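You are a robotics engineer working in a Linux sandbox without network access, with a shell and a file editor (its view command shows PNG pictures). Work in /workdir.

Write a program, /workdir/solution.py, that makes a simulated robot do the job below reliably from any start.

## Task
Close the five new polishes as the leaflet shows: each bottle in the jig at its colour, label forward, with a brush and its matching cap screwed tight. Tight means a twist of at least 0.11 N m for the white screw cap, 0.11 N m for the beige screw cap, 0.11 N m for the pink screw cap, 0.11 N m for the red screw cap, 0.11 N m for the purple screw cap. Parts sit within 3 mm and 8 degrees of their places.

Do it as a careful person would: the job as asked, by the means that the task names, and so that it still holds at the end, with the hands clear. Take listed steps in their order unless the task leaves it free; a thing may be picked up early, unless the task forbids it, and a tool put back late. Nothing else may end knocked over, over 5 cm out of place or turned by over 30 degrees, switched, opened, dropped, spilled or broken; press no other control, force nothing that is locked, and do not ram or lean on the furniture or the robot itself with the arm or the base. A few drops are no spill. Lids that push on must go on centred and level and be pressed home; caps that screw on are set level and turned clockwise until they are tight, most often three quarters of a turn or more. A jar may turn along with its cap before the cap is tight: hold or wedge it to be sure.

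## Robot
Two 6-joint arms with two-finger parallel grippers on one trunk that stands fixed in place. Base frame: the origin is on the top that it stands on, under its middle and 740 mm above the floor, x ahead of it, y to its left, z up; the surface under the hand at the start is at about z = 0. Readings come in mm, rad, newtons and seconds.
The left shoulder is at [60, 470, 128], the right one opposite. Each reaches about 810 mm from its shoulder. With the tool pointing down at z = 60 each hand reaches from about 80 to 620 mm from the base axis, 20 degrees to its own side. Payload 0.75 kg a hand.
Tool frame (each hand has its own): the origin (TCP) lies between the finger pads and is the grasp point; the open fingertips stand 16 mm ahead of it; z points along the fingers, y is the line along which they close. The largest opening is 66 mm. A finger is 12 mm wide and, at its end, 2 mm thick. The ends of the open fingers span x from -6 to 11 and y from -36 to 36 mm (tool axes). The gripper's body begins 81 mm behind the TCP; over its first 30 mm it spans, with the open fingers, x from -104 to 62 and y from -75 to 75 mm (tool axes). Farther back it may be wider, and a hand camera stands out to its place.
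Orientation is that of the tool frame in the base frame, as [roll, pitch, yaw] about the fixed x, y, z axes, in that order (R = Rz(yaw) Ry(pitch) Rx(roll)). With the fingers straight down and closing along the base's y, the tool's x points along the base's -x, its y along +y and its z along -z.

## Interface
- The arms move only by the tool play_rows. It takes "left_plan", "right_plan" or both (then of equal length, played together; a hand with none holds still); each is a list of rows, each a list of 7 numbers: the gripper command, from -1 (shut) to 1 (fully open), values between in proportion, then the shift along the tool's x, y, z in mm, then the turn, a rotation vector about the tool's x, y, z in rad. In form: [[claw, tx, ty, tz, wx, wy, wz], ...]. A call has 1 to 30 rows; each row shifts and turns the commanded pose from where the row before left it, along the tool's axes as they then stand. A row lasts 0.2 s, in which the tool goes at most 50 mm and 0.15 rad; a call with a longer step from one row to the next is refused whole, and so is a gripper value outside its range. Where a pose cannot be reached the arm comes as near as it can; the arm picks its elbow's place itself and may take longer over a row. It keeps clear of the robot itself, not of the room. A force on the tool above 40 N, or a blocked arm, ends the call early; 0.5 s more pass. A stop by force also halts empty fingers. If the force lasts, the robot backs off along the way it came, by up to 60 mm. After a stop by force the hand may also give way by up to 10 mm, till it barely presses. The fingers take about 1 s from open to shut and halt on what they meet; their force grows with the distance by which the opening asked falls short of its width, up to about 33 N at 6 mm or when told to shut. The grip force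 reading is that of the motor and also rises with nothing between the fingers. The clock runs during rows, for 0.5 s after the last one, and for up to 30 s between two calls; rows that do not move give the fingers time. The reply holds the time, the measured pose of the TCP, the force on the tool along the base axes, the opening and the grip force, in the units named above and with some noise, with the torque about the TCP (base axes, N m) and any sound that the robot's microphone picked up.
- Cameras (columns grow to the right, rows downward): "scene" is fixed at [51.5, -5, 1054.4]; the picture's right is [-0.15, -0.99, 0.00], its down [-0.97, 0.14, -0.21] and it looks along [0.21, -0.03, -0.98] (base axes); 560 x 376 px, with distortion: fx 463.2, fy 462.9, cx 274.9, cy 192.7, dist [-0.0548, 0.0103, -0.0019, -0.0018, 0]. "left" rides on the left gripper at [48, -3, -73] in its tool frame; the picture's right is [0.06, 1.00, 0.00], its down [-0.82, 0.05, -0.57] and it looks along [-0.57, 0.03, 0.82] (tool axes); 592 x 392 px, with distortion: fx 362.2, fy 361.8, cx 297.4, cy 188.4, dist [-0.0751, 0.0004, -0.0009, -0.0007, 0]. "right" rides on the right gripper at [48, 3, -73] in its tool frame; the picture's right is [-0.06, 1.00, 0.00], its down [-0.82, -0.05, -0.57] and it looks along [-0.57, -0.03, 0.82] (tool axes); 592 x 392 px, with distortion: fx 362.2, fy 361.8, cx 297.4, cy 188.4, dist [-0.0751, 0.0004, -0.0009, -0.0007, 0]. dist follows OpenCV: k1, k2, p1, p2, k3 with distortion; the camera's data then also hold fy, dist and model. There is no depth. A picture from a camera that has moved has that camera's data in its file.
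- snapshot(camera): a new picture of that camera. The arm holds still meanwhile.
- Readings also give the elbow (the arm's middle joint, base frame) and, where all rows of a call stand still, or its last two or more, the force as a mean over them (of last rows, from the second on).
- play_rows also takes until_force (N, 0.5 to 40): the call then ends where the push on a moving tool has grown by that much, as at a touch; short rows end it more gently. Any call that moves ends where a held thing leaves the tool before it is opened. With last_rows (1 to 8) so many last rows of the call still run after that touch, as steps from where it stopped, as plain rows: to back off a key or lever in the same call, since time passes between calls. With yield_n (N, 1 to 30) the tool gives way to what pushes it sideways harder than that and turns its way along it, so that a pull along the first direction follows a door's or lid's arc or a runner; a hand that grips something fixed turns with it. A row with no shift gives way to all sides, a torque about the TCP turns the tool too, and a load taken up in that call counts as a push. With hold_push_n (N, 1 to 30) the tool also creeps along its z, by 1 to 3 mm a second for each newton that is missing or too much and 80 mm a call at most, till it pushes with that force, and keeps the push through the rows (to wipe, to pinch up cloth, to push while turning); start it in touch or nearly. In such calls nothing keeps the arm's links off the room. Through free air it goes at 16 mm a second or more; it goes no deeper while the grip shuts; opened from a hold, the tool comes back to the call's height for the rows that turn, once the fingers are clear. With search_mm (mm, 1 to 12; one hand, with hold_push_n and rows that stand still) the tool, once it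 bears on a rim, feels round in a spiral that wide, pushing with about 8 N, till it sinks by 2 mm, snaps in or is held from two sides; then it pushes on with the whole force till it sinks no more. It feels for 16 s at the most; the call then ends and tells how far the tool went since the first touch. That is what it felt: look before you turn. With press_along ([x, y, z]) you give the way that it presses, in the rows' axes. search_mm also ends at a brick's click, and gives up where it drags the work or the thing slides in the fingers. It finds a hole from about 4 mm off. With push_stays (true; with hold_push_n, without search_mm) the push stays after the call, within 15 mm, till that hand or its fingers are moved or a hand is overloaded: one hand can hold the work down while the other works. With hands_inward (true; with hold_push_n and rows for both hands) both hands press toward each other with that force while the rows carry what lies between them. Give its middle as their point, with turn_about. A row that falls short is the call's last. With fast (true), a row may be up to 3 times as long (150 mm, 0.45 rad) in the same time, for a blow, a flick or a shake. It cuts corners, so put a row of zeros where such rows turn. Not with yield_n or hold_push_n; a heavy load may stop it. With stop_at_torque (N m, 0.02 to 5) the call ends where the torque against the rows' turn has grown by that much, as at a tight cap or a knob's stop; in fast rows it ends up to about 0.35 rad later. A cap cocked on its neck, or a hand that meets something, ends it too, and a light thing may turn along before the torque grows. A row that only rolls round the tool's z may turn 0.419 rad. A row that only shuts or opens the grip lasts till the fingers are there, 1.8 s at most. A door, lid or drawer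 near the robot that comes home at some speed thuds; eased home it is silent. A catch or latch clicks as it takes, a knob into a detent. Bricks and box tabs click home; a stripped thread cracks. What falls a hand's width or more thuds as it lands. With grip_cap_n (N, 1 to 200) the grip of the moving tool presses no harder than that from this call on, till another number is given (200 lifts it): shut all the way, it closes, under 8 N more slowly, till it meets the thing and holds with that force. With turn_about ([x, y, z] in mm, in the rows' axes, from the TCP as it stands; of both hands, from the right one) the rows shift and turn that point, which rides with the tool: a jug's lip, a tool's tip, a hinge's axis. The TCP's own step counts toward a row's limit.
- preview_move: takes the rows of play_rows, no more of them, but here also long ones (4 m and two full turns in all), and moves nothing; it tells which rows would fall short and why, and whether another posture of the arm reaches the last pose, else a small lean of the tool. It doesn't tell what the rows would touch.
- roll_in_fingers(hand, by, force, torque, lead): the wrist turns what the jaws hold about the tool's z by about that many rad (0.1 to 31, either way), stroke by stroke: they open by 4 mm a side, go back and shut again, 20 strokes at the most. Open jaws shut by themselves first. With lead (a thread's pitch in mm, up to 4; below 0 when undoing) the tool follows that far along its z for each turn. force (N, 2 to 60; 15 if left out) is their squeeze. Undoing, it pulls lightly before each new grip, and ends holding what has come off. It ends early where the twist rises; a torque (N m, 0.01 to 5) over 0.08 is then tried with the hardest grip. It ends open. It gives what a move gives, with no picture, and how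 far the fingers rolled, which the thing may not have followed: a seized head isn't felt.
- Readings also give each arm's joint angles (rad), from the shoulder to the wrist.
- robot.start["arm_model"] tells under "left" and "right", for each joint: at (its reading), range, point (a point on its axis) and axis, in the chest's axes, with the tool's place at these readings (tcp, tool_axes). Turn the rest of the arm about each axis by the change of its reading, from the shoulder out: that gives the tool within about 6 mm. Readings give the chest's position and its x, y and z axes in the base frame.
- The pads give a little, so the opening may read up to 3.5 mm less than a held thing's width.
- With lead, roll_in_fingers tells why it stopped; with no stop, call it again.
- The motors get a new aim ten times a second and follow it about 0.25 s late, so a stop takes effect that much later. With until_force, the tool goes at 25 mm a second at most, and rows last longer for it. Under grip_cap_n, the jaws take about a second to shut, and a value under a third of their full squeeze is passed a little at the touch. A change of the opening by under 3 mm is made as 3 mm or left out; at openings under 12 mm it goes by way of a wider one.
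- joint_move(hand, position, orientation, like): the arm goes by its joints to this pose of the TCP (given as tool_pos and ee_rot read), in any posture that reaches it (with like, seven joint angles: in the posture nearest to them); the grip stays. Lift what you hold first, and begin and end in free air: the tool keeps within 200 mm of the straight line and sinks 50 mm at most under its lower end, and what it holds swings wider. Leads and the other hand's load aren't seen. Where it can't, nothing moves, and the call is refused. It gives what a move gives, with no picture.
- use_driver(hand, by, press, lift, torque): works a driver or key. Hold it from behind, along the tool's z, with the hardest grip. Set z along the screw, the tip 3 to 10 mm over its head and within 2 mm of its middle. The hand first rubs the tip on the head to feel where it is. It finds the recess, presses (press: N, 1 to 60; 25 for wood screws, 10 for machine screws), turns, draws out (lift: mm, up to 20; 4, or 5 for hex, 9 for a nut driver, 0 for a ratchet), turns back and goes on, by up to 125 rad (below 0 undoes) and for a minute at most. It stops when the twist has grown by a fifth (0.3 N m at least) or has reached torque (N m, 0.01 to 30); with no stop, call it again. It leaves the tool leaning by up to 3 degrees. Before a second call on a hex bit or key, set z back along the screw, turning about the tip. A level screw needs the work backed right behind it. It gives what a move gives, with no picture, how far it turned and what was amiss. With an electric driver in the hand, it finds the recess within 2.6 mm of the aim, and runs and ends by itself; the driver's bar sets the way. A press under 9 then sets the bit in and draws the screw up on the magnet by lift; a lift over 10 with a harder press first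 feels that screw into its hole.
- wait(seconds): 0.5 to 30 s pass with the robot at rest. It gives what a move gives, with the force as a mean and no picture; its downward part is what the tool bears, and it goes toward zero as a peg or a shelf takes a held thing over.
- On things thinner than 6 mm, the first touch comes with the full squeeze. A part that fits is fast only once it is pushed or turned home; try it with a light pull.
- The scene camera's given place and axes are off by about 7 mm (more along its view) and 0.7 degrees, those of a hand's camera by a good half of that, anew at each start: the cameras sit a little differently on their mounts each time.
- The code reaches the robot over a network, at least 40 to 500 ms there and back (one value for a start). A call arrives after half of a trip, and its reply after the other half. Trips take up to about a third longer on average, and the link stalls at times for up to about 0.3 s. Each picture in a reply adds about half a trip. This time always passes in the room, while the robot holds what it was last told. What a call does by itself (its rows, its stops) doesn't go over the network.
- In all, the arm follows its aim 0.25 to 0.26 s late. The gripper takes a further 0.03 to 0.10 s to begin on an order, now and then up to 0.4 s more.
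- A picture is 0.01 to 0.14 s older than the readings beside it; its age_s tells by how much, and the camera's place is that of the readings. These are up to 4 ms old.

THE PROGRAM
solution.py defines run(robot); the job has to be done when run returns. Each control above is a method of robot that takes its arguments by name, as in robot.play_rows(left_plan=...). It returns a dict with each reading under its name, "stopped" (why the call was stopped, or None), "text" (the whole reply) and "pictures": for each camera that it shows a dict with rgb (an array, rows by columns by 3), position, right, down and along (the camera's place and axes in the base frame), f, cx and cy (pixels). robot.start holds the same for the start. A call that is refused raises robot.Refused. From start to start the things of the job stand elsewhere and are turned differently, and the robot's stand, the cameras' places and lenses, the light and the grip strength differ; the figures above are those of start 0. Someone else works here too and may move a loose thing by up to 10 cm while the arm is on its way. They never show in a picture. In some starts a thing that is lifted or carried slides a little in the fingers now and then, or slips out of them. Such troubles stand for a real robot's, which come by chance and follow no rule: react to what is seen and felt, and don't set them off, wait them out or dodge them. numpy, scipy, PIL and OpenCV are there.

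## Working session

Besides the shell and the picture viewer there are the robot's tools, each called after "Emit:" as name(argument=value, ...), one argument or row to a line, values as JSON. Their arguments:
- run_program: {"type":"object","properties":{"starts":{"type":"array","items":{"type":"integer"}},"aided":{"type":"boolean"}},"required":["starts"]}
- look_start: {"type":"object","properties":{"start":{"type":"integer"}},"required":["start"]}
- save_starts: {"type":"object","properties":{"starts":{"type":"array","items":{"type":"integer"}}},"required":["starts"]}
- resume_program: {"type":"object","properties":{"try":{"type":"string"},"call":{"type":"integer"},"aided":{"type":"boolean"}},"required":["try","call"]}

Start 0 reads:
t: 0.0
left_tool_pos: [338.3, 97.7, 249.7]
left_ee_rot: [3.128, -0.011, 3.136]
left_force: [0.4, -0.2, -0.7]
left_moment: [0.0, -0.02, 0.03]
left_opening: 66.0
left_grasp_force: 0.2
left_joint angles: [0.929, 0.422, 0.0, 0.904, 0.0, 1.833, 0.923]
left_elbow: [166.1, 328.2, 376.7]
right_tool_pos: [359.4, -211.7, 217.6]
right_ee_rot: [-3.131, -0.01, -3.135]
right_force: [0.4, -0.5, 0.2]
right_moment: [-0.01, -0.04, 0.02]
right_opening: 66.0
right_grasp_force: 0.1
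right_joint angles: [0.712, 0.131, 0.0, 1.442, 0.0, 1.585, 0.705]
right_elbow: [133.9, -405.8, 418.0]
chest position: [-0.1, -0.3, 128.1]
chest axes: [[1.0, 0.0004, 0.0], [-0.0004, 1.0, 0.0], [0.0, 0.0, 1.0]]
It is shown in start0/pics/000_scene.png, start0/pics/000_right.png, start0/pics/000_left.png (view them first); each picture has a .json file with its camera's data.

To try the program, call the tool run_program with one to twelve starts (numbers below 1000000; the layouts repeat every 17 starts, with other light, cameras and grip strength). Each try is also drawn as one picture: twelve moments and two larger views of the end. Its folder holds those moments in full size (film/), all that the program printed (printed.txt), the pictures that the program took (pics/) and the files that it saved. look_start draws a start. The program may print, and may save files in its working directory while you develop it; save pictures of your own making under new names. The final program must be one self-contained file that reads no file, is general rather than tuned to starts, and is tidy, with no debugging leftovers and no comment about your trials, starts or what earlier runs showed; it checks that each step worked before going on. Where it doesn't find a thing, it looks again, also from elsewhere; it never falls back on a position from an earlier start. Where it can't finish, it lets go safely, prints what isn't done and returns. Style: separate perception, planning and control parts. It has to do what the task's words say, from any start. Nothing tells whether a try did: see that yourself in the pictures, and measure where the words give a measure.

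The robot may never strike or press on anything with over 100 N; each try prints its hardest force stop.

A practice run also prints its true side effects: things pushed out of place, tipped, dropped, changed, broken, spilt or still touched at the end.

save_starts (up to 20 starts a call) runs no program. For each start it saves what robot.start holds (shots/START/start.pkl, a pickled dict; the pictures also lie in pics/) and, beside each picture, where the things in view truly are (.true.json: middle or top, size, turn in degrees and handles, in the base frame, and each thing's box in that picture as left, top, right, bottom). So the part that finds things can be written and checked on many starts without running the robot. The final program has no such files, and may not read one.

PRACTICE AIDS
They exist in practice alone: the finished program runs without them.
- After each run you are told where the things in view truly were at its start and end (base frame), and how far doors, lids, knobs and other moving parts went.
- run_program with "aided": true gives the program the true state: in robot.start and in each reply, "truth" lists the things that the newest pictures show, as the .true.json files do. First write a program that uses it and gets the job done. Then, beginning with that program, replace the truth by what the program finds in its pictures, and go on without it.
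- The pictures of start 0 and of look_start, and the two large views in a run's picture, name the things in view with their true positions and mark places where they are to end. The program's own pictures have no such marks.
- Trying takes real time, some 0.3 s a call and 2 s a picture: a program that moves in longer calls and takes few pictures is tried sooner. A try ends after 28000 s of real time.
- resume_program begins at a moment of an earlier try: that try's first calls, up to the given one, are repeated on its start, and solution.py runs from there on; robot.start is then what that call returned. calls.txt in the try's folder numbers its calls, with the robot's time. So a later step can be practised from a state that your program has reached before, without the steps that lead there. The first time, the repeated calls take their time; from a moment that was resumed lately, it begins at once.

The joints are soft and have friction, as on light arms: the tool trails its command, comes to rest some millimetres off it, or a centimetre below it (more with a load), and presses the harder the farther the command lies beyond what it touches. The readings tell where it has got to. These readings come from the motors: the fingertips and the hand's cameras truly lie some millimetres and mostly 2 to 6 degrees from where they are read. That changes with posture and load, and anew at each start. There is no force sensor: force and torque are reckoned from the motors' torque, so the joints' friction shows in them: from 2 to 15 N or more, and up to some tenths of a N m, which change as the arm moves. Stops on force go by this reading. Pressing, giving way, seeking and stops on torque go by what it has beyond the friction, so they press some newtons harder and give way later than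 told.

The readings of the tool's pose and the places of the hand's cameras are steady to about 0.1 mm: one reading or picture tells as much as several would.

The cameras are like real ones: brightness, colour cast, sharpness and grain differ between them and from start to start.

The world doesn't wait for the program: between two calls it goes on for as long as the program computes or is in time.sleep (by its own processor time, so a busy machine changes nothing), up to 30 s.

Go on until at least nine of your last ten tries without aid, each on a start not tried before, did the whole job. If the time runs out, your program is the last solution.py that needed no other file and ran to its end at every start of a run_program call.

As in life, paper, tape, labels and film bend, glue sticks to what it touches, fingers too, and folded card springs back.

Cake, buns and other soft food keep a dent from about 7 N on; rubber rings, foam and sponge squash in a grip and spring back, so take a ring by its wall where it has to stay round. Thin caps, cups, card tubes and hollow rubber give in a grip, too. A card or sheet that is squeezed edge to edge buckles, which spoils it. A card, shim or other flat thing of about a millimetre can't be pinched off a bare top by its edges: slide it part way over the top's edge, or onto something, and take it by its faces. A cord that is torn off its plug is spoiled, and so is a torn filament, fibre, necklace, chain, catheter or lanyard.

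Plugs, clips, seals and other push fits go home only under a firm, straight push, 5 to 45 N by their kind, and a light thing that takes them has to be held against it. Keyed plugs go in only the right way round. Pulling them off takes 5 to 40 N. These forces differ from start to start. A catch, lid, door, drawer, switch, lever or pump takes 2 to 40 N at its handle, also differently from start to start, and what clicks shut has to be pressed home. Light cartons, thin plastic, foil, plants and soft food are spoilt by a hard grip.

```bash
cd /workdir; ls -laR . | head -50; cat start0/pics/*.json; nproc; free -g; python3 -V; python3 -c "import cv2, scipy, numpy; print(cv2.__version__, scipy.__version__, numpy.__version__)"
```

```text
.:
total 16
drwxr-xr-x  4 agent agent 4096 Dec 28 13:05 .
drwxr-xr-x 22 root  root  4096 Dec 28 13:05 ..
drwxr-xr-x  2 agent agent 4096 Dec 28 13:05 pics
drwxr-xr-x  3 agent agent 4096 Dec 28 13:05 start0

./pics:
total 8
drwxr-xr-x 2 agent agent 4096 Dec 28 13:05 .
drwxr-xr-x 4 agent agent 4096 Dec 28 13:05 ..

./start0:
total 12
drwxr-xr-x 3 agent agent 4096 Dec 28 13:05 .
drwxr-xr-x 4 agent agent 4096 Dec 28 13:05 ..
drwxr-xr-x 2 agent agent 4096 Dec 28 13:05 pics

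./start0/pics:
total 928
drwxr-xr-x 2 agent agent   4096 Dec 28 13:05 .
drwxr-xr-x 3 agent agent   4096 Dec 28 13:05 ..
-rw-r--r-- 1 agent agent    273 Jan  1  1970 000_left.json
-rw-r--r-- 1 agent agent 317979 Jan  1  1970 000_left.png
-rw-r--r-- 1 agent agent    277 Jan  1  1970 000_right.json
-rw-r--r-- 1 agent agent 314385 Jan  1  1970 000_right.png
-rw-r--r-- 1 agent agent    274 Jan  1  1970 000_scene.json
-rw-r--r-- 1 agent agent 291461 Jan  1  1970 000_scene.png
{"position": [291.8, 93.9, 323.2], "right": [-0.0539, 0.9985, 0.0144], "down": [0.823, 0.0363, 0.5669], "along": [0.5655, 0.0423, -0.8237], "f": 362.2, "cx": 297.4, "cy": 188.4, "fy": 361.8, "dist": [-0.0751, 0.0004, -0.0009, -0.0007, 0], "model": "radial", "age_s": 0.028}{"position": [312.3, -208.4, 292.1], "right": [0.0548, 0.9984, -0.0106], "down": [0.8232, -0.0392, 0.5664], "along": [0.5651, -0.0397, -0.824], "f": 362.2, "cx": 297.4, "cy": 188.4, "fy": 361.8, "dist": [-0.0751, 0.0004, -0.0009, -0.0007, 0], "model": "radial", "age_s": 0.031}{"position": [51.5, -5.0, 1054.4], "right": [-0.1452, -0.9894, 0.0], "down": [-0.9665, 0.1418, -0.2138], "along": [0.2115, -0.031, -0.9769], "f": 463.2, "cx": 274.9, "cy": 192.7, "fy": 462.9, "dist": [-0.0548, 0.0103, -0.0019, -0.0018, 0], "model": "radial", "age_s": 0.107}2
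               total        used        free      shared  buff/cache   available
Mem:               3           0           3           0           0           3
Swap:              0           0           0
Python 3.13.15
4.12.0 1.16.1 2.3.5
```

View /workdir/start0/pics/000_scene.png

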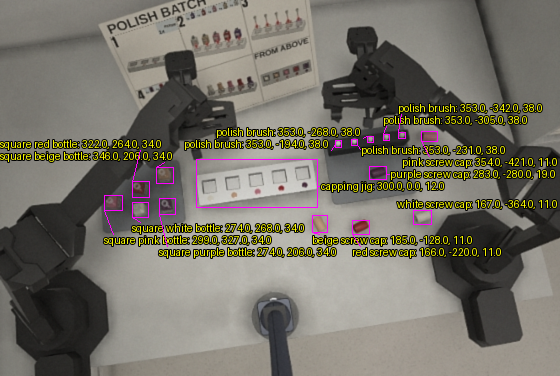

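View /workdir/start0/pics/000_right.png

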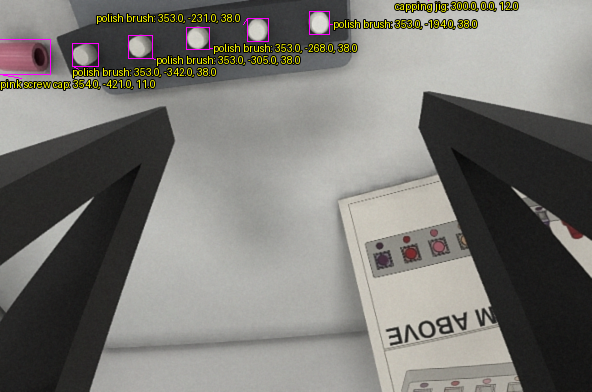

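View /workdir/start0/pics/000_left.png

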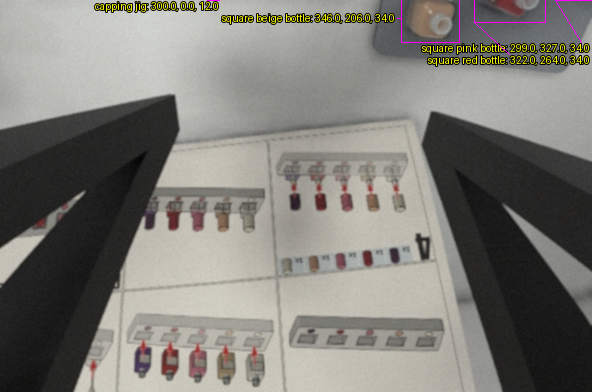

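Emit:
save_starts(
  starts=[0,1,2,3,4,5,6,7,8,9,10,11,12,13,14,15,16],
)

```text
shots/0: start.pkl, pics/000_scene.true.json, pics/000_right.true.json, pics/000_left.true.json
shots/1: start.pkl, pics/000_scene.true.json, pics/000_right.true.json, pics/000_left.true.json
shots/2: start.pkl, pics/000_scene.true.json, pics/000_right.true.json, pics/000_left.true.json
shots/3: start.pkl, pics/000_scene.true.json, pics/000_right.true.json, pics/000_left.true.json
shots/4: start.pkl, pics/000_scene.true.json, pics/000_right.true.json, pics/000_left.true.json
shots/5: start.pkl, pics/000_scene.true.json, pics/000_right.true.json, pics/000_left.true.json
shots/6: start.pkl, pics/000_scene.true.json, pics/000_right.true.json, pics/000_left.true.json
shots/7: start.pkl, pics/000_scene.true.json, pics/000_right.true.json, pics/000_left.true.json
shots/8: start.pkl, pics/000_scene.true.json, pics/000_right.true.json, pics/000_left.true.json
shots/9: start.pkl, pics/000_scene.true.json, pics/000_right.true.json, pics/000_left.true.json
shots/10: start.pkl, pics/000_scene.true.json, pics/000_right.true.json, pics/000_left.true.json
shots/11: start.pkl, pics/000_scene.true.json, pics/000_right.true.json, pics/000_left.true.json
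shots/12: start.pkl, pics/000_scene.true.json, pics/000_right.true.json, pics/000_left.true.json
shots/13: start.pkl, pics/000_scene.true.json, pics/000_right.true.json, pics/000_left.true.json
shots/14: start.pkl, pics/000_scene.true.json, pics/000_right.true.json, pics/000_left.true.json
shots/15: start.pkl, pics/000_scene.true.json, pics/000_right.true.json, pics/000_left.true.json
shots/16: start.pkl, pics/000_scene.true.json, pics/000_right.true.json, pics/000_left.true.json
```

```bash
cd /workdir; ls -R shots/0; cat shots/0/pics/000_scene.true.json; echo; python3 -c "
import pickle
s=pickle.load(open('shots/0/start.pkl','rb'))
for k,v in s.items():
    if k=='pictures':
        for c,p in v.items():
            print(c,{a:(b if a!='rgb' else b.shape) for a,b in p.items()})
    else: print(k,':',v)
"
```

```text
shots/0:
pics
start.pkl

shots/0/pics:
000_left.json
000_left.png
000_left.true.json
000_right.json
000_right.png
000_right.true.json
000_scene.json
000_scene.png
000_scene.true.json
{"time_s": 0.0, "things": [{"name": "capping jig", "centre": [300.0, 0.0, 12.0], "size": [270.0, 72.0, 24.0], "yaw": -90.0, "tilt": 0, "foot_top_z": [0.0, 24.0], "box": [196, 159, 317, 207]}, {"name": "square white bottle", "centre": [274.0, 268.0, 34.0], "size": [28.0, 28.0, 51.0], "yaw": -90.0, "tilt": 0, "foot_top_z": [8.0, 59.0], "box": [132, 202, 148, 217]}, {"name": "polish brush", "centre": [353.0, -194.0, 38.0], "size": [12.0, 12.0, 51.0], "yaw": -90.0, "tilt": 0, "foot_top_z": [12.0, 63.0], "box": [335, 140, 341, 147]}, {"name": "square beige bottle", "centre": [346.0, 206.0, 34.0], "size": [28.0, 28.0, 51.0], "yaw": -90.0, "tilt": 0, "foot_top_z": [8.0, 59.0], "box": [156, 167, 173, 183]}, {"name": "polish brush", "centre": [353.0, -231.0, 38.0], "size": [12.0, 12.0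, 51.0], "yaw": -90.0, "tilt": 0, "foot_top_z": [12.0, 63.0], "box": [351, 139, 357, 145]}, {"name": "square pink bottle", "centre": [299.0, 327.0, 34.0], "size": [28.0, 28.0, 51.0], "yaw": -11.0, "tilt": 0, "foot_top_z": [8.0, 59.0], "box": [104, 195, 122, 210]}, {"name": "polish brush", "centre": [353.0, -268.0, 38.0], "size": [12.0, 12.0, 51.0], "yaw": -90.0, "tilt": 0, "foot_top_z": [12.0, 63.0], "box": [367, 136, 373, 142]}, {"name": "square red bottle", "centre": [322.0, 264.0, 34.0], "size": [28.0, 28.0, 51.0], "yaw": -15.0, "tilt": 0, "foot_top_z": [8.0, 59.0], "box": [132, 181, 149, 197]}, {"name": "polish brush", "centre": [353.0, -305.0, 38.0], "size": [12.0, 12.0, 51.0], "yaw": -90.0, "tilt": 0, "foot_top_z": [12.0, 63.0], "box": [383, 134, 389, 140]}, {"name": "square purple bottle", "centre": [274.0, 206.0, 34.0], "size": [28.0, 28.0, 51.0], "yaw": -90.0, "tilt": 0, "foot_top_z": [8.0, 59.0], "box": [159, 198, 175, 214]}, {"name": "polish brush", "centre": [353.0, -342.0, 38.0], "size": [12.0, 12.0, 51.0], "yaw": -90.0, "tilt": 0, "foot_top_z": [12.0, 63.0], "box": [398, 132, 405, 138]}, {"name": "white screw cap", "centre": [167.0, -364.0, 11.0], "size": [22.0, 22.0, 32.0], "yaw": 11.0, "tilt": 90, "foot_top_z": [-2.0, 25.0], "box": [413, 210, 431, 224]}, {"name": "beige screw cap", "centre": [185.0, -128.0, 11.0], "size": [22.0, 22.0, 32.0], "yaw": 110.0, "tilt": 90, "foot_top_z": [0.0, 22.0], "box": [312, 215, 327, 232]}, {"name": "pink screw cap", "centre": [354.0, -421.0, 11.0], "size": [22.0, 22.0, 32.0], "yaw": 170.0, "tilt": 90, "foot_top_z": [-4.0, 26.0], "box": [421, 131, 437, 141]}, {"name": "red screw cap", "centre": [166.0, -220.0, 11.0], "size": [22.0, 22.0, 32.0], "yaw": 17.0, "tilt": 90, "foot_top_z": [-4.0, 27.0], "box": [352, 220, 369, 234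]}, {"name": "purple screw cap", "centre": [283.0, -280.0, 19.0], "size": [22.0, 22.0, 32.0], "yaw": 10.0, "tilt": 90, "foot_top_z": [5.0, 32.0], "box": [369, 166, 386, 179]}]}
stopped : None
text : t: 0.0
left_tool_pos: [338.3, 97.7, 249.7]
left_ee_rot: [3.128, -0.011, 3.136]
left_force: [0.4, -0.2, -0.7]
left_moment: [0.0, -0.02, 0.03]
left_opening: 66.0
left_grasp_force: 0.2
left_joint angles: [0.929, 0.422, 0.0, 0.904, 0.0, 1.833, 0.923]
left_elbow: [166.1, 328.2, 376.7]
right_tool_pos: [359.4, -211.7, 217.6]
right_ee_rot: [-3.131, -0.01, -3.135]
right_force: [0.4, -0.5, 0.2]
right_moment: [-0.01, -0.04, 0.02]
right_opening: 66.0
right_grasp_force: 0.1
right_joint angles: [0.712, 0.131, 0.0, 1.442, 0.0, 1.585, 0.705]
right_elbow: [133.9, -405.8, 418.0]
chest position: [-0.1, -0.3, 128.1]
chest axes: [[1.0, 0.0004, 0.0], [-0.0004, 1.0, 0.0], [0.0, 0.0, 1.0]]
t : 0.0
left_tool_pos : [338.3, 97.7, 249.7]
left_ee_rot : [3.128, -0.011, 3.136]
left_force : [0.4, -0.2, -0.7]
left_moment : [0.0, -0.02, 0.03]
left_opening : 66.0
left_grasp_force : 0.2
left_joint angles : [0.929, 0.422, 0.0, 0.904, 0.0, 1.833, 0.923]
left_elbow : [166.1, 328.2, 376.7]
right_tool_pos : [359.4, -211.7, 217.6]
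right_ee_rot : [-3.131, -0.01, -3.135]
right_force : [0.4, -0.5, 0.2]
right_moment : [-0.01, -0.04, 0.02]
right_opening : 66.0
right_grasp_force : 0.1
right_joint angles : [0.712, 0.131, 0.0, 1.442, 0.0, 1.585, 0.705]
right_elbow : [133.9, -405.8, 418.0]
chest position : [-0.1, -0.3, 128.1]
chest axes : [[1.0, 0.0004, 0.0], [-0.0004, 1.0, 0.0], [0.0, 0.0, 1.0]]
scene {'position': array([  51.5,   -5. , 1054.4]), 'right': array([-0.1452, -0.9894,  0.    ]), 'down': array([-0.9665,  0.1418, -0.2138]), 'along': array([ 0.2115, -0.031 , -0.9769]), 'f': 463.2, 'cx': 274.9, 'cy': 192.7, 'fy': 462.9, 'dist': array([-0.0548,  0.0103, -0.0019, -0.0018,  0.    ]), 'model': 'radial', 'age_s': 0.107, 'rgb': (376, 560, 3)}
right {'position': array([ 312.3, -208.4,  292.1]), 'right': array([ 0.0548,  0.9984, -0.0106]), 'down': array([ 0.8232, -0.0392,  0.5664]), 'along': array([ 0.5651, -0.0397, -0.824 ]), 'f': 362.2, 'cx': 297.4, 'cy': 188.4, 'fy': 361.8, 'dist': array([-0.0751,  0.0004, -0.0009, -0.0007,  0.    ]), 'model': 'radial', 'age_s': 0.031, 'rgb': (392, 592, 3)}
left {'position': array([291.8,  93.9, 323.2]), 'right': array([-0.0539,  0.9985,  0.0144]), 'down': array([0.823 , 0.0363, 0.5669]), 'along': array([ 0.5655,  0.0423, -0.8237]), 'f': 362.2, 'cx': 297.4, 'cy': 188.4, 'fy': 361.8, 'dist': array([-0.0751,  0.0004, -0.0009, -0.0007,  0.    ]), 'model': 'radial', 'age_s': 0.028, 'rgb': (392, 592, 3)}
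arm_model : {'left': {'at': [0.92852, 0.42289, 0.0, 0.90478, 0.0007, 1.8319, 0.92293], 'range': [[-3.05433, 3.05433], [-1.81514, 1.22173], [0.0, 0.0], [0.03491, 3.10669], [-3.05433, 3.05433], [-1.8326, 2.19911], [-3.05433, 3.05433]], 'point': [[60.0, 470.0, -48.0], [60.0, 470.0, 0.0], [60.0, 470.0, 0.0], [166.3, 327.9, 249.2], [282.5, 172.5, 297.3], [340.7, 94.8, 321.4], [339.5, 96.2, 216.6]], 'axis': [[0.0, 0.0, -1.0], [0.8008, 0.599, 0.0], [0.0, 0.0, 0.0], [0.8008, 0.599, 0.0], [-0.5814, 0.7772, -0.2407], [0.8009, 0.5988, -0.0007], [0.0114, -0.014, 0.9998]], 'slides': [False, False, False, False, False, False, False], 'tcp': [338.5, 97.6, 121.7], 'tool_axes': [[-0.9999, 0.0051, 0.0107], [0.0052, 0.9999, 0.0139], [-0.0106, 0.014, -0.9998]]}, 'right': {'at': [0.71157, 0.13055, 0.0, 1.44217, 0.00035, 1.58424, 0.70494], 'range': [[-3.05433, 3.05433], [-1.81514, 1.22173], [0.0, 0.0], [0.03491, 3.10669], [-3.05433, 3.05433], [-1.8326, 2.19911], [-3.05433, 3.05433]], 'point': [[60.0, -470.0, -48.0], [60.0, -470.0, 0.0], [60.0, -470.0, 0.0], [134.3, -406.0, 289.7], [285.7, -275.3, 289.4], [361.5, -210.0, 289.2], [360.2, -211.1, 184.4]], 'axis': [[0.0, 0.0, 1.0], [-0.653, 0.7573, 0.0], [0.0, 0.0, 0.0], [-0.653, 0.7573, 0.0], [0.7573, 0.653, -0.0019], [-0.653, 0.7573, 0.0004], [-0.0118, -0.0097, -0.9999]], 'slides': [False, False, False, False, False, False, False], 'tcp': [359.2, -212.0, 89.4], 'tool_axes': [[-0.9999, -0.0058, 0.0111], [-0.0059, 0.9999, -0.0096], [-0.0111, -0.0097, -0.9999]]}}
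```

```bash
cd /workdir; mkdir -p dev; python3 -c "
import cv2,numpy as np
im=cv2.imread('shots/0/pics/000_scene.png')
cv2.imwrite('dev/a.png',cv2.resize(im,None,fx=3,fy=3,interpolation=cv2.INTER_CUBIC))
"
```

```text
(no output)
```

View /workdir/dev/a.png

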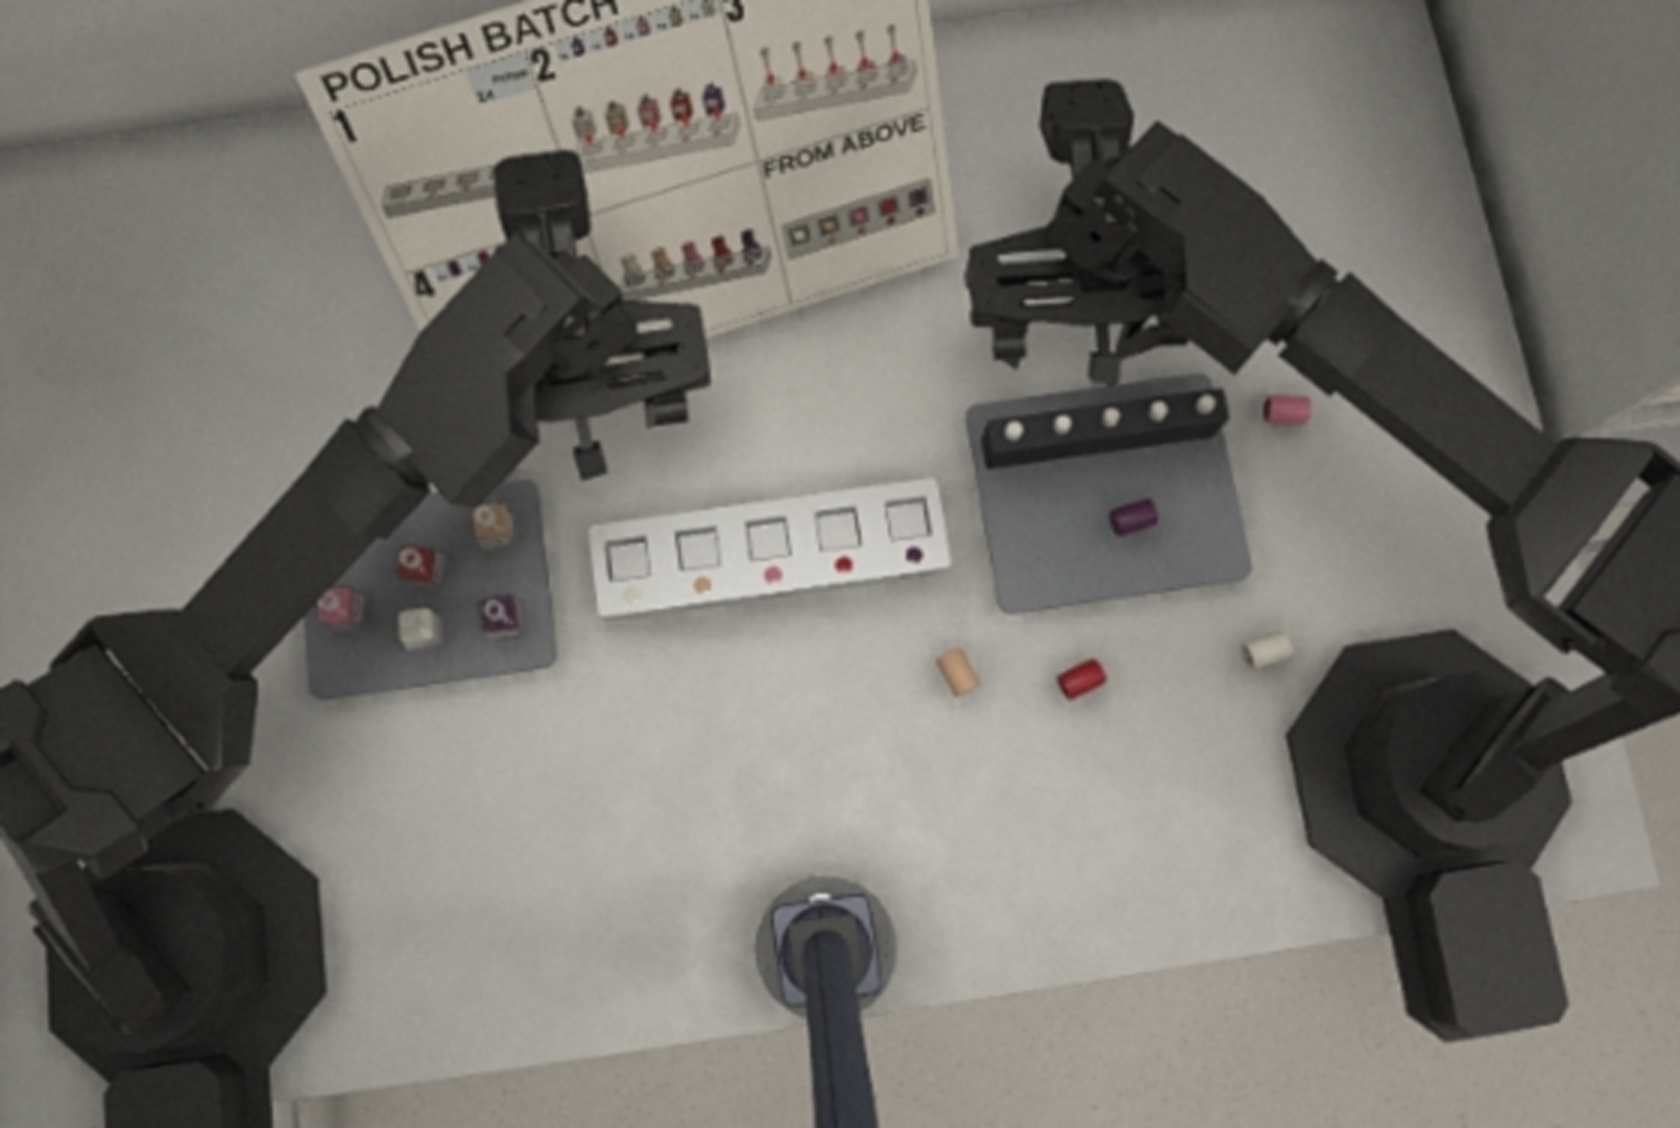

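```bash
cd /workdir; python3 -c "
import json
for s in range(17):
    T=json.load(open(f'shots/{s}/pics/000_scene.true.json'))['things']
    print('start',s, len(T))
    for t in sorted(T,key=lambda t:t['name'].split()[-1]):
        if 'brush' in t['name']: continue
        print('   ',t['name'],t['centre'],t['size'] if 'jig' in t['name'] or s<3 else '',t['yaw'],t['tilt'], {k:v for k,v in t.items() if k not in ('name','centre','size','yaw','tilt','foot_top_z','box')} or '')
    print('    brushes',[t['centre'] for t in T if 'brush' in t['name']])
" | head -250
```

```text
start 0 16
    square white bottle [274.0, 268.0, 34.0] [28.0, 28.0, 51.0] -90.0 0 
    square beige bottle [346.0, 206.0, 34.0] [28.0, 28.0, 51.0] -90.0 0 
    square pink bottle [299.0, 327.0, 34.0] [28.0, 28.0, 51.0] -11.0 0 
    square red bottle [322.0, 264.0, 34.0] [28.0, 28.0, 51.0] -15.0 0 
    square purple bottle [274.0, 206.0, 34.0] [28.0, 28.0, 51.0] -90.0 0 
    white screw cap [167.0, -364.0, 11.0] [22.0, 22.0, 32.0] 11.0 90 
    beige screw cap [185.0, -128.0, 11.0] [22.0, 22.0, 32.0] 110.0 90 
    pink screw cap [354.0, -421.0, 11.0] [22.0, 22.0, 32.0] 170.0 90 
    red screw cap [166.0, -220.0, 11.0] [22.0, 22.0, 32.0] 17.0 90 
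    purple screw cap [283.0, -280.0, 19.0] [22.0, 22.0, 32.0] 10.0 90 
    capping jig [300.0, 0.0, 12.0] [270.0, 72.0, 24.0] -90.0 0 
    brushes [[353.0, -194.0, 38.0], [353.0, -231.0, 38.0], [353.0, -268.0, 38.0], [353.0, -305.0, 38.0], [353.0, -342.0, 38.0]]
start 1 16
    square white bottle [273.0, 267.0, 34.0] [28.0, 28.0, 51.0] -80.0 0 
    square beige bottle [355.0, 219.0, 34.0] [28.0, 28.0, 51.0] -80.0 0 
    square pink bottle [262.0, 329.0, 34.0] [28.0, 28.0, 51.0] -80.0 0 
    square red bottle [319.0, 296.0, 34.0] [28.0, 28.0, 51.0] 64.0 0 
    square purple bottle [284.0, 206.0, 34.0] [28.0, 28.0, 51.0] -80.0 0 
    white screw cap [195.0, -306.0, 11.0] [22.0, 22.0, 32.0] -176.0 90 
    beige screw cap [214.0, -179.0, 16.0] [22.0, 22.0, 32.0] 169.0 110 
    pink screw cap [187.0, -362.0, 11.0] [22.0, 22.0, 32.0] -67.0 90 
    red screw cap [276.0, -178.0, 19.0] [22.0, 22.0, 32.0] 51.0 90 
    purple screw cap [305.0, -232.0, 19.0] [22.0, 22.0, 32.0] -74.0 90 
    capping jig [300.0, 0.0, 12.0] [270.0, 72.0, 24.0] -90.0 0 
    brushes [[353.0, -194.0, 38.0], [353.0, -231.0, 38.0], [353.0, -268.0, 38.0], [353.0, -305.0, 38.0], [353.0, -342.0, 38.0]]
start 2 16
    square white bottle [232.0, 323.0, 34.0] [28.0, 28.0, 51.0] -92.0 0 
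    square beige bottle [302.0, 259.0, 34.0] [28.0, 28.0, 51.0] -92.0 0 
    square pink bottle [238.0, 367.0, 34.0] [28.0, 28.0, 51.0] 98.0 0 
    square red bottle [304.0, 321.0, 34.0] [28.0, 28.0, 51.0] -92.0 0 
    square purple bottle [230.0, 262.0, 34.0] [28.0, 28.0, 51.0] -92.0 0 
    white screw cap [195.0, -240.0, 19.0] [22.0, 22.0, 32.0] -80.0 90 
    beige screw cap [124.0, -99.0, 11.0] [22.0, 22.0, 32.0] 166.0 90 
    pink screw cap [195.0, -386.0, 11.0] [22.0, 22.0, 32.0] -122.0 90 
    red screw cap [180.0, -173.0, 19.0] [22.0, 22.0, 32.0] -135.0 90 
    purple screw cap [272.0, -224.0, 19.0] [22.0, 22.0, 32.0] -86.0 90 
    capping jig [250.0, 50.0, 12.0] [270.0, 72.0, 24.0] -90.0 0 
    brushes [[303.0, -144.0, 38.0], [303.0, -181.0, 38.0], [303.0, -218.0, 38.0], [303.0, -255.0, 38.0], [303.0, -292.0, 38.0]]
start 3 16
    square white bottle [227.0, 316.0, 34.0]  -91.0 0 
    square beige bottle [293.0, 265.0, 34.0]  -101.0 0 
    square pink bottle [228.0, 378.0, 34.0]  -91.0 0 
    square red bottle [299.0, 315.0, 34.0]  -91.0 0 
    square purple bottle [226.0, 254.0, 34.0]  -91.0 0 
    white screw cap [191.0, -243.0, 19.0]  75.0 90 
    beige screw cap [233.0, -127.0, 19.0]  147.0 90 
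    pink screw cap [202.0, -389.0, 11.0]  -124.0 90 
    red screw cap [86.0, -78.0, 11.0]  -39.0 90 
    purple screw cap [220.0, -200.0, 19.0]  -121.0 90 
    capping jig [250.0, 50.0, 12.0] [270.0, 72.0, 24.0] -90.0 0 
    brushes [[303.0, -144.0, 38.0], [303.0, -181.0, 38.0], [303.0, -218.0, 38.0], [303.0, -255.0, 38.0], [303.0, -292.0, 38.0]]
start 4 16
    square white bottle [227.0, 304.0, 34.0]  82.0 0 
    square beige bottle [306.0, 281.0, 34.0]  -60.0 0 
    square pink bottle [268.0, 367.0, 34.0]  -83.0 0 
    square red bottle [289.0, 326.0, 34.0]  -86.0 0 
    square purple bottle [222.0, 258.0, 34.0]  -86.0 0 
    white screw cap [37.0, -104.0, 11.0]  177.0 90 
    beige screw cap [216.0, -133.0, 19.0]  -53.0 90 
    pink screw cap [180.0, -305.0, 19.0]  49.0 90 
    red screw cap [73.0, -130.0, 11.0]  176.0 90 
    purple screw cap [240.0, -218.0, 24.0]  -90.0 0 
    capping jig [217.0, 18.0, 12.0] [270.0, 72.0, 24.0] 9.0 0 
    brushes [[303.0, -144.0, 38.0], [303.0, -181.0, 38.0], [303.0, -218.0, 38.0], [303.0, -255.0, 38.0], [303.0, -292.0, 38.0]]
start 5 16
    square white bottle [272.0, 367.0, 34.0]  -127.0 0 
    square beige bottle [358.0, 322.0, 34.0]  8.0 0 
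    square pink bottle [305.0, 431.0, 34.0]  148.0 0 
    square red bottle [357.0, 372.0, 34.0]  -93.0 0 
    square purple bottle [282.0, 314.0, 34.0]  -93.0 0 
    white screw cap [178.0, -321.0, 11.0]  63.0 90 
    beige screw cap [277.0, -99.0, 19.0]  -46.0 90 
    pink screw cap [266.0, -250.0, 19.0]  -149.0 90 
    red screw cap [87.0, -27.0, 11.0]  -109.0 90 
    purple screw cap [266.0, -172.0, 19.0]  49.0 90 
    capping jig [300.0, 100.0, 12.0] [270.0, 72.0, 24.0] -90.0 0 
    brushes [[353.0, -94.0, 38.0], [353.0, -131.0, 38.0], [353.0, -168.0, 38.0], [353.0, -205.0, 38.0], [353.0, -242.0, 38.0]]
start 6 16
    square white bottle [262.0, 368.0, 34.0]  -89.0 0 
    square beige bottle [316.0, 324.0, 34.0]  88.0 0 
    square pink bottle [278.0, 415.0, 34.0]  -10.0 0 
    square red bottle [334.0, 368.0, 34.0]  -89.0 0 
    square purple bottle [263.0, 306.0, 34.0]  -89.0 0 
    white screw cap [278.0, -319.0, 11.0]  -40.0 90 
    beige screw cap [102.0, 1.0, 11.0]  133.0 90 
    pink screw cap [129.0, -242.0, 11.0]  114.0 90 
    red screw cap [236.0, -127.0, 19.0]  134.0 90 
    purple screw cap [265.0, -193.0, 19.0]  20.0 90 
    capping jig [300.0, 100.0, 12.0] [270.0, 72.0, 24.0] -90.0 0 
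    brushes [[353.0, -94.0, 38.0], [353.0, -131.0, 38.0], [353.0, -168.0, 38.0], [353.0, -205.0, 38.0], [353.0, -242.0, 38.0]]
start 7 16
    square white bottle [224.0, 368.0, 34.0]  -90.0 0 
    square beige bottle [296.0, 306.0, 34.0]  -90.0 0 
    square pink bottle [248.0, 425.0, 34.0]  169.0 0 
    square red bottle [296.0, 368.0, 34.0]  -90.0 0 
    square purple bottle [241.0, 317.0, 34.0]  115.0 0 
    white screw cap [150.0, -199.0, 11.0]  173.0 90 
    beige screw cap [150.0, -49.0, 11.0]  -162.0 90 
    pink screw cap [92.0, -268.0, 11.0]  -154.0 90 
    red screw cap [49.0, -63.0, 11.0]  -130.0 90 
    purple screw cap [259.0, -114.0, 19.0]  169.0 90 
    capping jig [250.0, 100.0, 12.0] [270.0, 72.0, 24.0] -90.0 0 
    brushes [[303.0, -94.0, 38.0], [303.0, -131.0, 38.0], [303.0, -168.0, 38.0], [303.0, -205.0, 38.0], [303.0, -242.0, 38.0]]
start 8 16
    square white bottle [224.0, 318.0, 34.0]  -90.0 0 
    square beige bottle [307.0, 253.0, 34.0]  -38.0 0 
    square pink bottle [224.0, 380.0, 34.0]  -90.0 0 
    square red bottle [298.0, 343.0, 34.0]  71.0 0 
    square purple bottle [224.0, 256.0, 34.0]  -90.0 0 
    white screw cap [208.0, -258.0, 24.0]  -90.0 0 
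    beige screw cap [52.0, -88.0, 11.0]  -92.0 90 
    pink screw cap [227.0, -374.0, 11.0]  132.0 90 
    red screw cap [126.0, -172.0, 11.0]  -151.0 90 
    purple screw cap [266.0, -205.0, 19.0]  115.0 90 
    capping jig [250.0, 50.0, 12.0] [270.0, 72.0, 24.0] -90.0 0 
    brushes [[303.0, -144.0, 38.0], [303.0, -181.0, 38.0], [303.0, -218.0, 38.0], [303.0, -255.0, 38.0], [303.0, -292.0, 38.0]]
start 9 16
    square white bottle [274.0, 268.0, 34.0]  -90.0 0 
    square beige bottle [346.0, 206.0, 34.0]  -90.0 0 
    square pink bottle [274.0, 330.0, 34.0]  -90.0 0 
    square red bottle [343.0, 286.0, 34.0]  -141.0 0 
    square purple bottle [274.0, 206.0, 34.0]  -90.0 0 
    white screw cap [180.0, -401.0, 11.0]  -141.0 90 
    beige screw cap [130.0, -178.0, 11.0]  -83.0 90 
    pink screw cap [314.0, -422.0, 11.0]  93.0 90 
    red screw cap [211.0, -246.0, 15.0]  148.0 105 
    purple screw cap [267.0, -287.0, 19.0]  15.0 90 
    capping jig [324.0, -8.0, 12.0] [270.0, 72.0, 24.0] 116.0 0 
    brushes [[353.0, -194.0, 38.0], [353.0, -231.0, 38.0], [353.0, -268.0, 38.0], [353.0, -305.0, 38.0], [353.0, -342.0, 38.0]]
start 10 16
    square white bottle [240.0, 303.0, 34.0]  -145.0 0 
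    square beige bottle [289.0, 258.0, 34.0]  -89.0 0 
    square pink bottle [215.0, 380.0, 34.0]  -89.0 0 
    square red bottle [266.0, 361.0, 34.0]  -72.0 0 
    square purple bottle [217.0, 256.0, 34.0]  -89.0 0 
    white screw cap [213.0, -326.0, 19.0]  -152.0 90 
    beige screw cap [242.0, -152.0, 24.0]  -88.0 0 
    pink screw cap [157.0, -246.0, 11.0]  142.0 90 
    red screw cap [136.0, -77.0, 11.0]  99.0 90 
    purple screw cap [266.0, -214.0, 19.0]  9.0 90 
    capping jig [250.0, 50.0, 12.0] [270.0, 72.0, 24.0] -90.0 0 
    brushes [[305.0, -152.0, 38.0], [307.0, -189.0, 38.0], [308.0, -226.0, 38.0], [309.0, -263.0, 38.0], [310.0, -300.0, 38.0]]
start 11 16
    square white bottle [274.0, 218.0, 34.0]  -90.0 0 
    square beige bottle [323.0, 156.0, 34.0]  -120.0 0 
    square pink bottle [274.0, 280.0, 34.0]  -90.0 0 
    square red bottle [326.0, 235.0, 34.0]  139.0 0 
    square purple bottle [274.0, 156.0, 34.0]  -90.0 0 
    white screw cap [285.0, -385.0, 19.0]  152.0 90 
    beige screw cap [161.0, -175.0, 11.0]  134.0 90 
    pink screw cap [163.0, -388.0, 11.0]  1.0 90 
    red screw cap [264.0, -247.0, 19.0]  -20.0 90 
    purple screw cap [306.0, -301.0, 19.0]  -27.0 90 
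    capping jig [300.0, -50.0, 12.0] [270.0, 72.0, 24.0] -90.0 0 
    brushes [[353.0, -238.0, 38.0], [353.0, -275.0, 38.0], [354.0, -312.0, 38.0], [355.0, -349.0, 38.0], [355.0, -386.0, 38.0]]
start 12 16
    square white bottle [284.0, 304.0, 34.0]  82.0 0 
    square beige bottle [346.0, 265.0, 34.0]  -84.0 0 
    square pink bottle [287.0, 381.0, 34.0]  -114.0 0 
    square red bottle [340.0, 327.0, 34.0]  -84.0 0 
    square purple bottle [275.0, 257.0, 34.0]  -84.0 0 
    white screw cap [236.0, -239.0, 19.0]  -134.0 90 
    beige screw cap [196.0, -67.0, 11.0]  139.0 90 
    pink screw cap [150.0, -324.0, 11.0]  -8.0 90 
    red screw cap [193.0, -151.0, 11.0]  168.0 90 
    purple screw cap [319.0, -213.0, 19.0]  49.0 90 
    capping jig [277.0, 39.0, 12.0] [270.0, 72.0, 24.0] 19.0 0 
    brushes [[353.0, -144.0, 38.0], [353.0, -181.0, 38.0], [353.0, -218.0, 38.0], [353.0, -255.0, 38.0], [353.0, -292.0, 38.0]]
start 13 16
    square white bottle [247.0, 307.0, 34.0]  149.0 0 
    square beige bottle [296.0, 256.0, 34.0]  -90.0 0 
    square pink bottle [224.0, 380.0, 34.0]  -90.0 0 
    square red bottle [296.0, 318.0, 34.0]  -90.0 0 
    square purple bottle [224.0, 256.0, 34.0]  -90.0 0 
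    white screw cap [186.0, -284.0, 19.0]  42.0 90 
    beige screw cap [148.0, -220.0, 11.0]  -118.0 90 
    pink screw cap [133.0, -339.0, 11.0]  55.0 90 
    red screw cap [221.0, -137.0, 19.0]  -7.0 90 
    purple screw cap [240.0, -218.0, 24.0]  -90.0 0 
    capping jig [275.0, 51.0, 12.0] [270.0, 72.0, 24.0] 83.0 0 
    brushes [[303.0, -144.0, 38.0], [303.0, -181.0, 38.0], [303.0, -218.0, 38.0], [303.0, -255.0, 38.0], [303.0, -292.0, 38.0]]
start 14 16
    square white bottle [179.0, 251.0, 34.0]  -176.0 0 
    square beige bottle [246.0, 206.0, 34.0]  -90.0 0 
    square pink bottle [174.0, 330.0, 34.0]  -90.0 0 
    square red bottle [246.0, 268.0, 34.0]  -90.0 0 
    square purple bottle [174.0, 206.0, 34.0]  -90.0 0 
    white screw cap [291.0, -405.0, 11.0]  -48.0 90 
    beige screw cap [160.0, -184.0, 24.0]  -97.0 0 
    pink screw cap [216.0, -422.0, 11.0]  51.0 90 
    red screw cap [124.0, -216.0, 24.0]  -97.0 0 
    purple screw cap [166.0, -319.0, 19.0]  -118.0 90 
    capping jig [200.0, 0.0, 12.0] [270.0, 72.0, 24.0] -90.0 0 
    brushes [[222.0, -194.0, 38.0], [217.0, -231.0, 38.0], [213.0, -267.0, 38.0], [208.0, -304.0, 38.0], [203.0, -341.0, 38.0]]
start 15 16
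    square white bottle [224.0, 318.0, 34.0]  -90.0 0 
    square beige bottle [276.0, 257.0, 34.0]  152.0 0 
    square pink bottle [245.0, 379.0, 34.0]  145.0 0 
    square red bottle [296.0, 353.0, 34.0]  6.0 0 
    square purple bottle [224.0, 256.0, 34.0]  -90.0 0 
    white screw cap [165.0, -235.0, 16.0]  155.0 110 
    beige screw cap [157.0, -100.0, 11.0]  149.0 90 
    red screw cap [271.0, -65.0, 11.0]  -11.0 90 
    purple screw cap [254.0, -181.0, 19.0]  -49.0 90 
    capping jig [235.0, 56.0, 12.0] [270.0, 72.0, 24.0] -150.0 0 
    polish batch leaflet [502.0, -2.0, 133.0]  -84.0 0 
    brushes [[303.0, -144.0, 38.0], [303.0, -181.0, 38.0], [303.0, -218.0, 38.0], [303.0, -255.0, 38.0], [303.0, -292.0, 38.0]]
start 16 16
    square white bottle [224.0, 318.0, 34.0]  -90.0 0 
    square beige bottle [296.0, 256.0, 34.0]  -90.0 0 
    square pink bottle [224.0, 380.0, 34.0]  -90.0 0 
    square red bottle [296.0, 318.0, 34.0]  -90.0 0 
    square purple bottle [224.0, 256.0, 34.0]  -90.0 0 
    white screw cap [195.0, -272.0, 19.0]  134.0 90 
    beige screw cap [290.0, -83.0, 11.0]  -13.0 90 
    pink screw cap [135.0, -323.0, 11.0]  -35.0 90 
    red screw cap [99.0, -102.0, 11.0]  131.0 90 
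    purple screw cap [270.0, -220.0, 19.0]  109.0 90 
    capping jig [224.0, 70.0, 12.0] [270.0, 72.0, 24.0] -70.0 0 
    brushes [[303.0, -144.0, 38.0], [303.0, -181.0, 38.0], [303.0, -218.0, 38.0], [303.0, -255.0, 38.0], [303.0, -292.0, 38.0]]
```

```bash
cd /workdir; python3 -c "
import cv2,numpy as np
ims=[cv2.imread(f'shots/{s}/pics/000_scene.png') for s in range(17)]
print([i.shape for i in ims])
ims=[cv2.resize(i,(560,376)) for i in ims]
for k,(a,b) in enumerate([(1,10),(8,17)]):
    L=ims[a:b]
    cv2.imwrite(f'dev/m{k}.png',np.vstack([np.hstack(L[r*3:r*3+3]) for r in range(3)]))
"
```

```text
[(376, 560, 3), (376, 560, 3), (376, 560, 3), (376, 560, 3), (376, 560, 3), (376, 560, 3), (376, 560, 3), (376, 560, 3), (376, 560, 3), (376, 560, 3), (376, 560, 3), (376, 560, 3), (376, 560, 3), (376, 560, 3), (376, 560, 3), (376, 560, 3), (376, 560, 3)]
```

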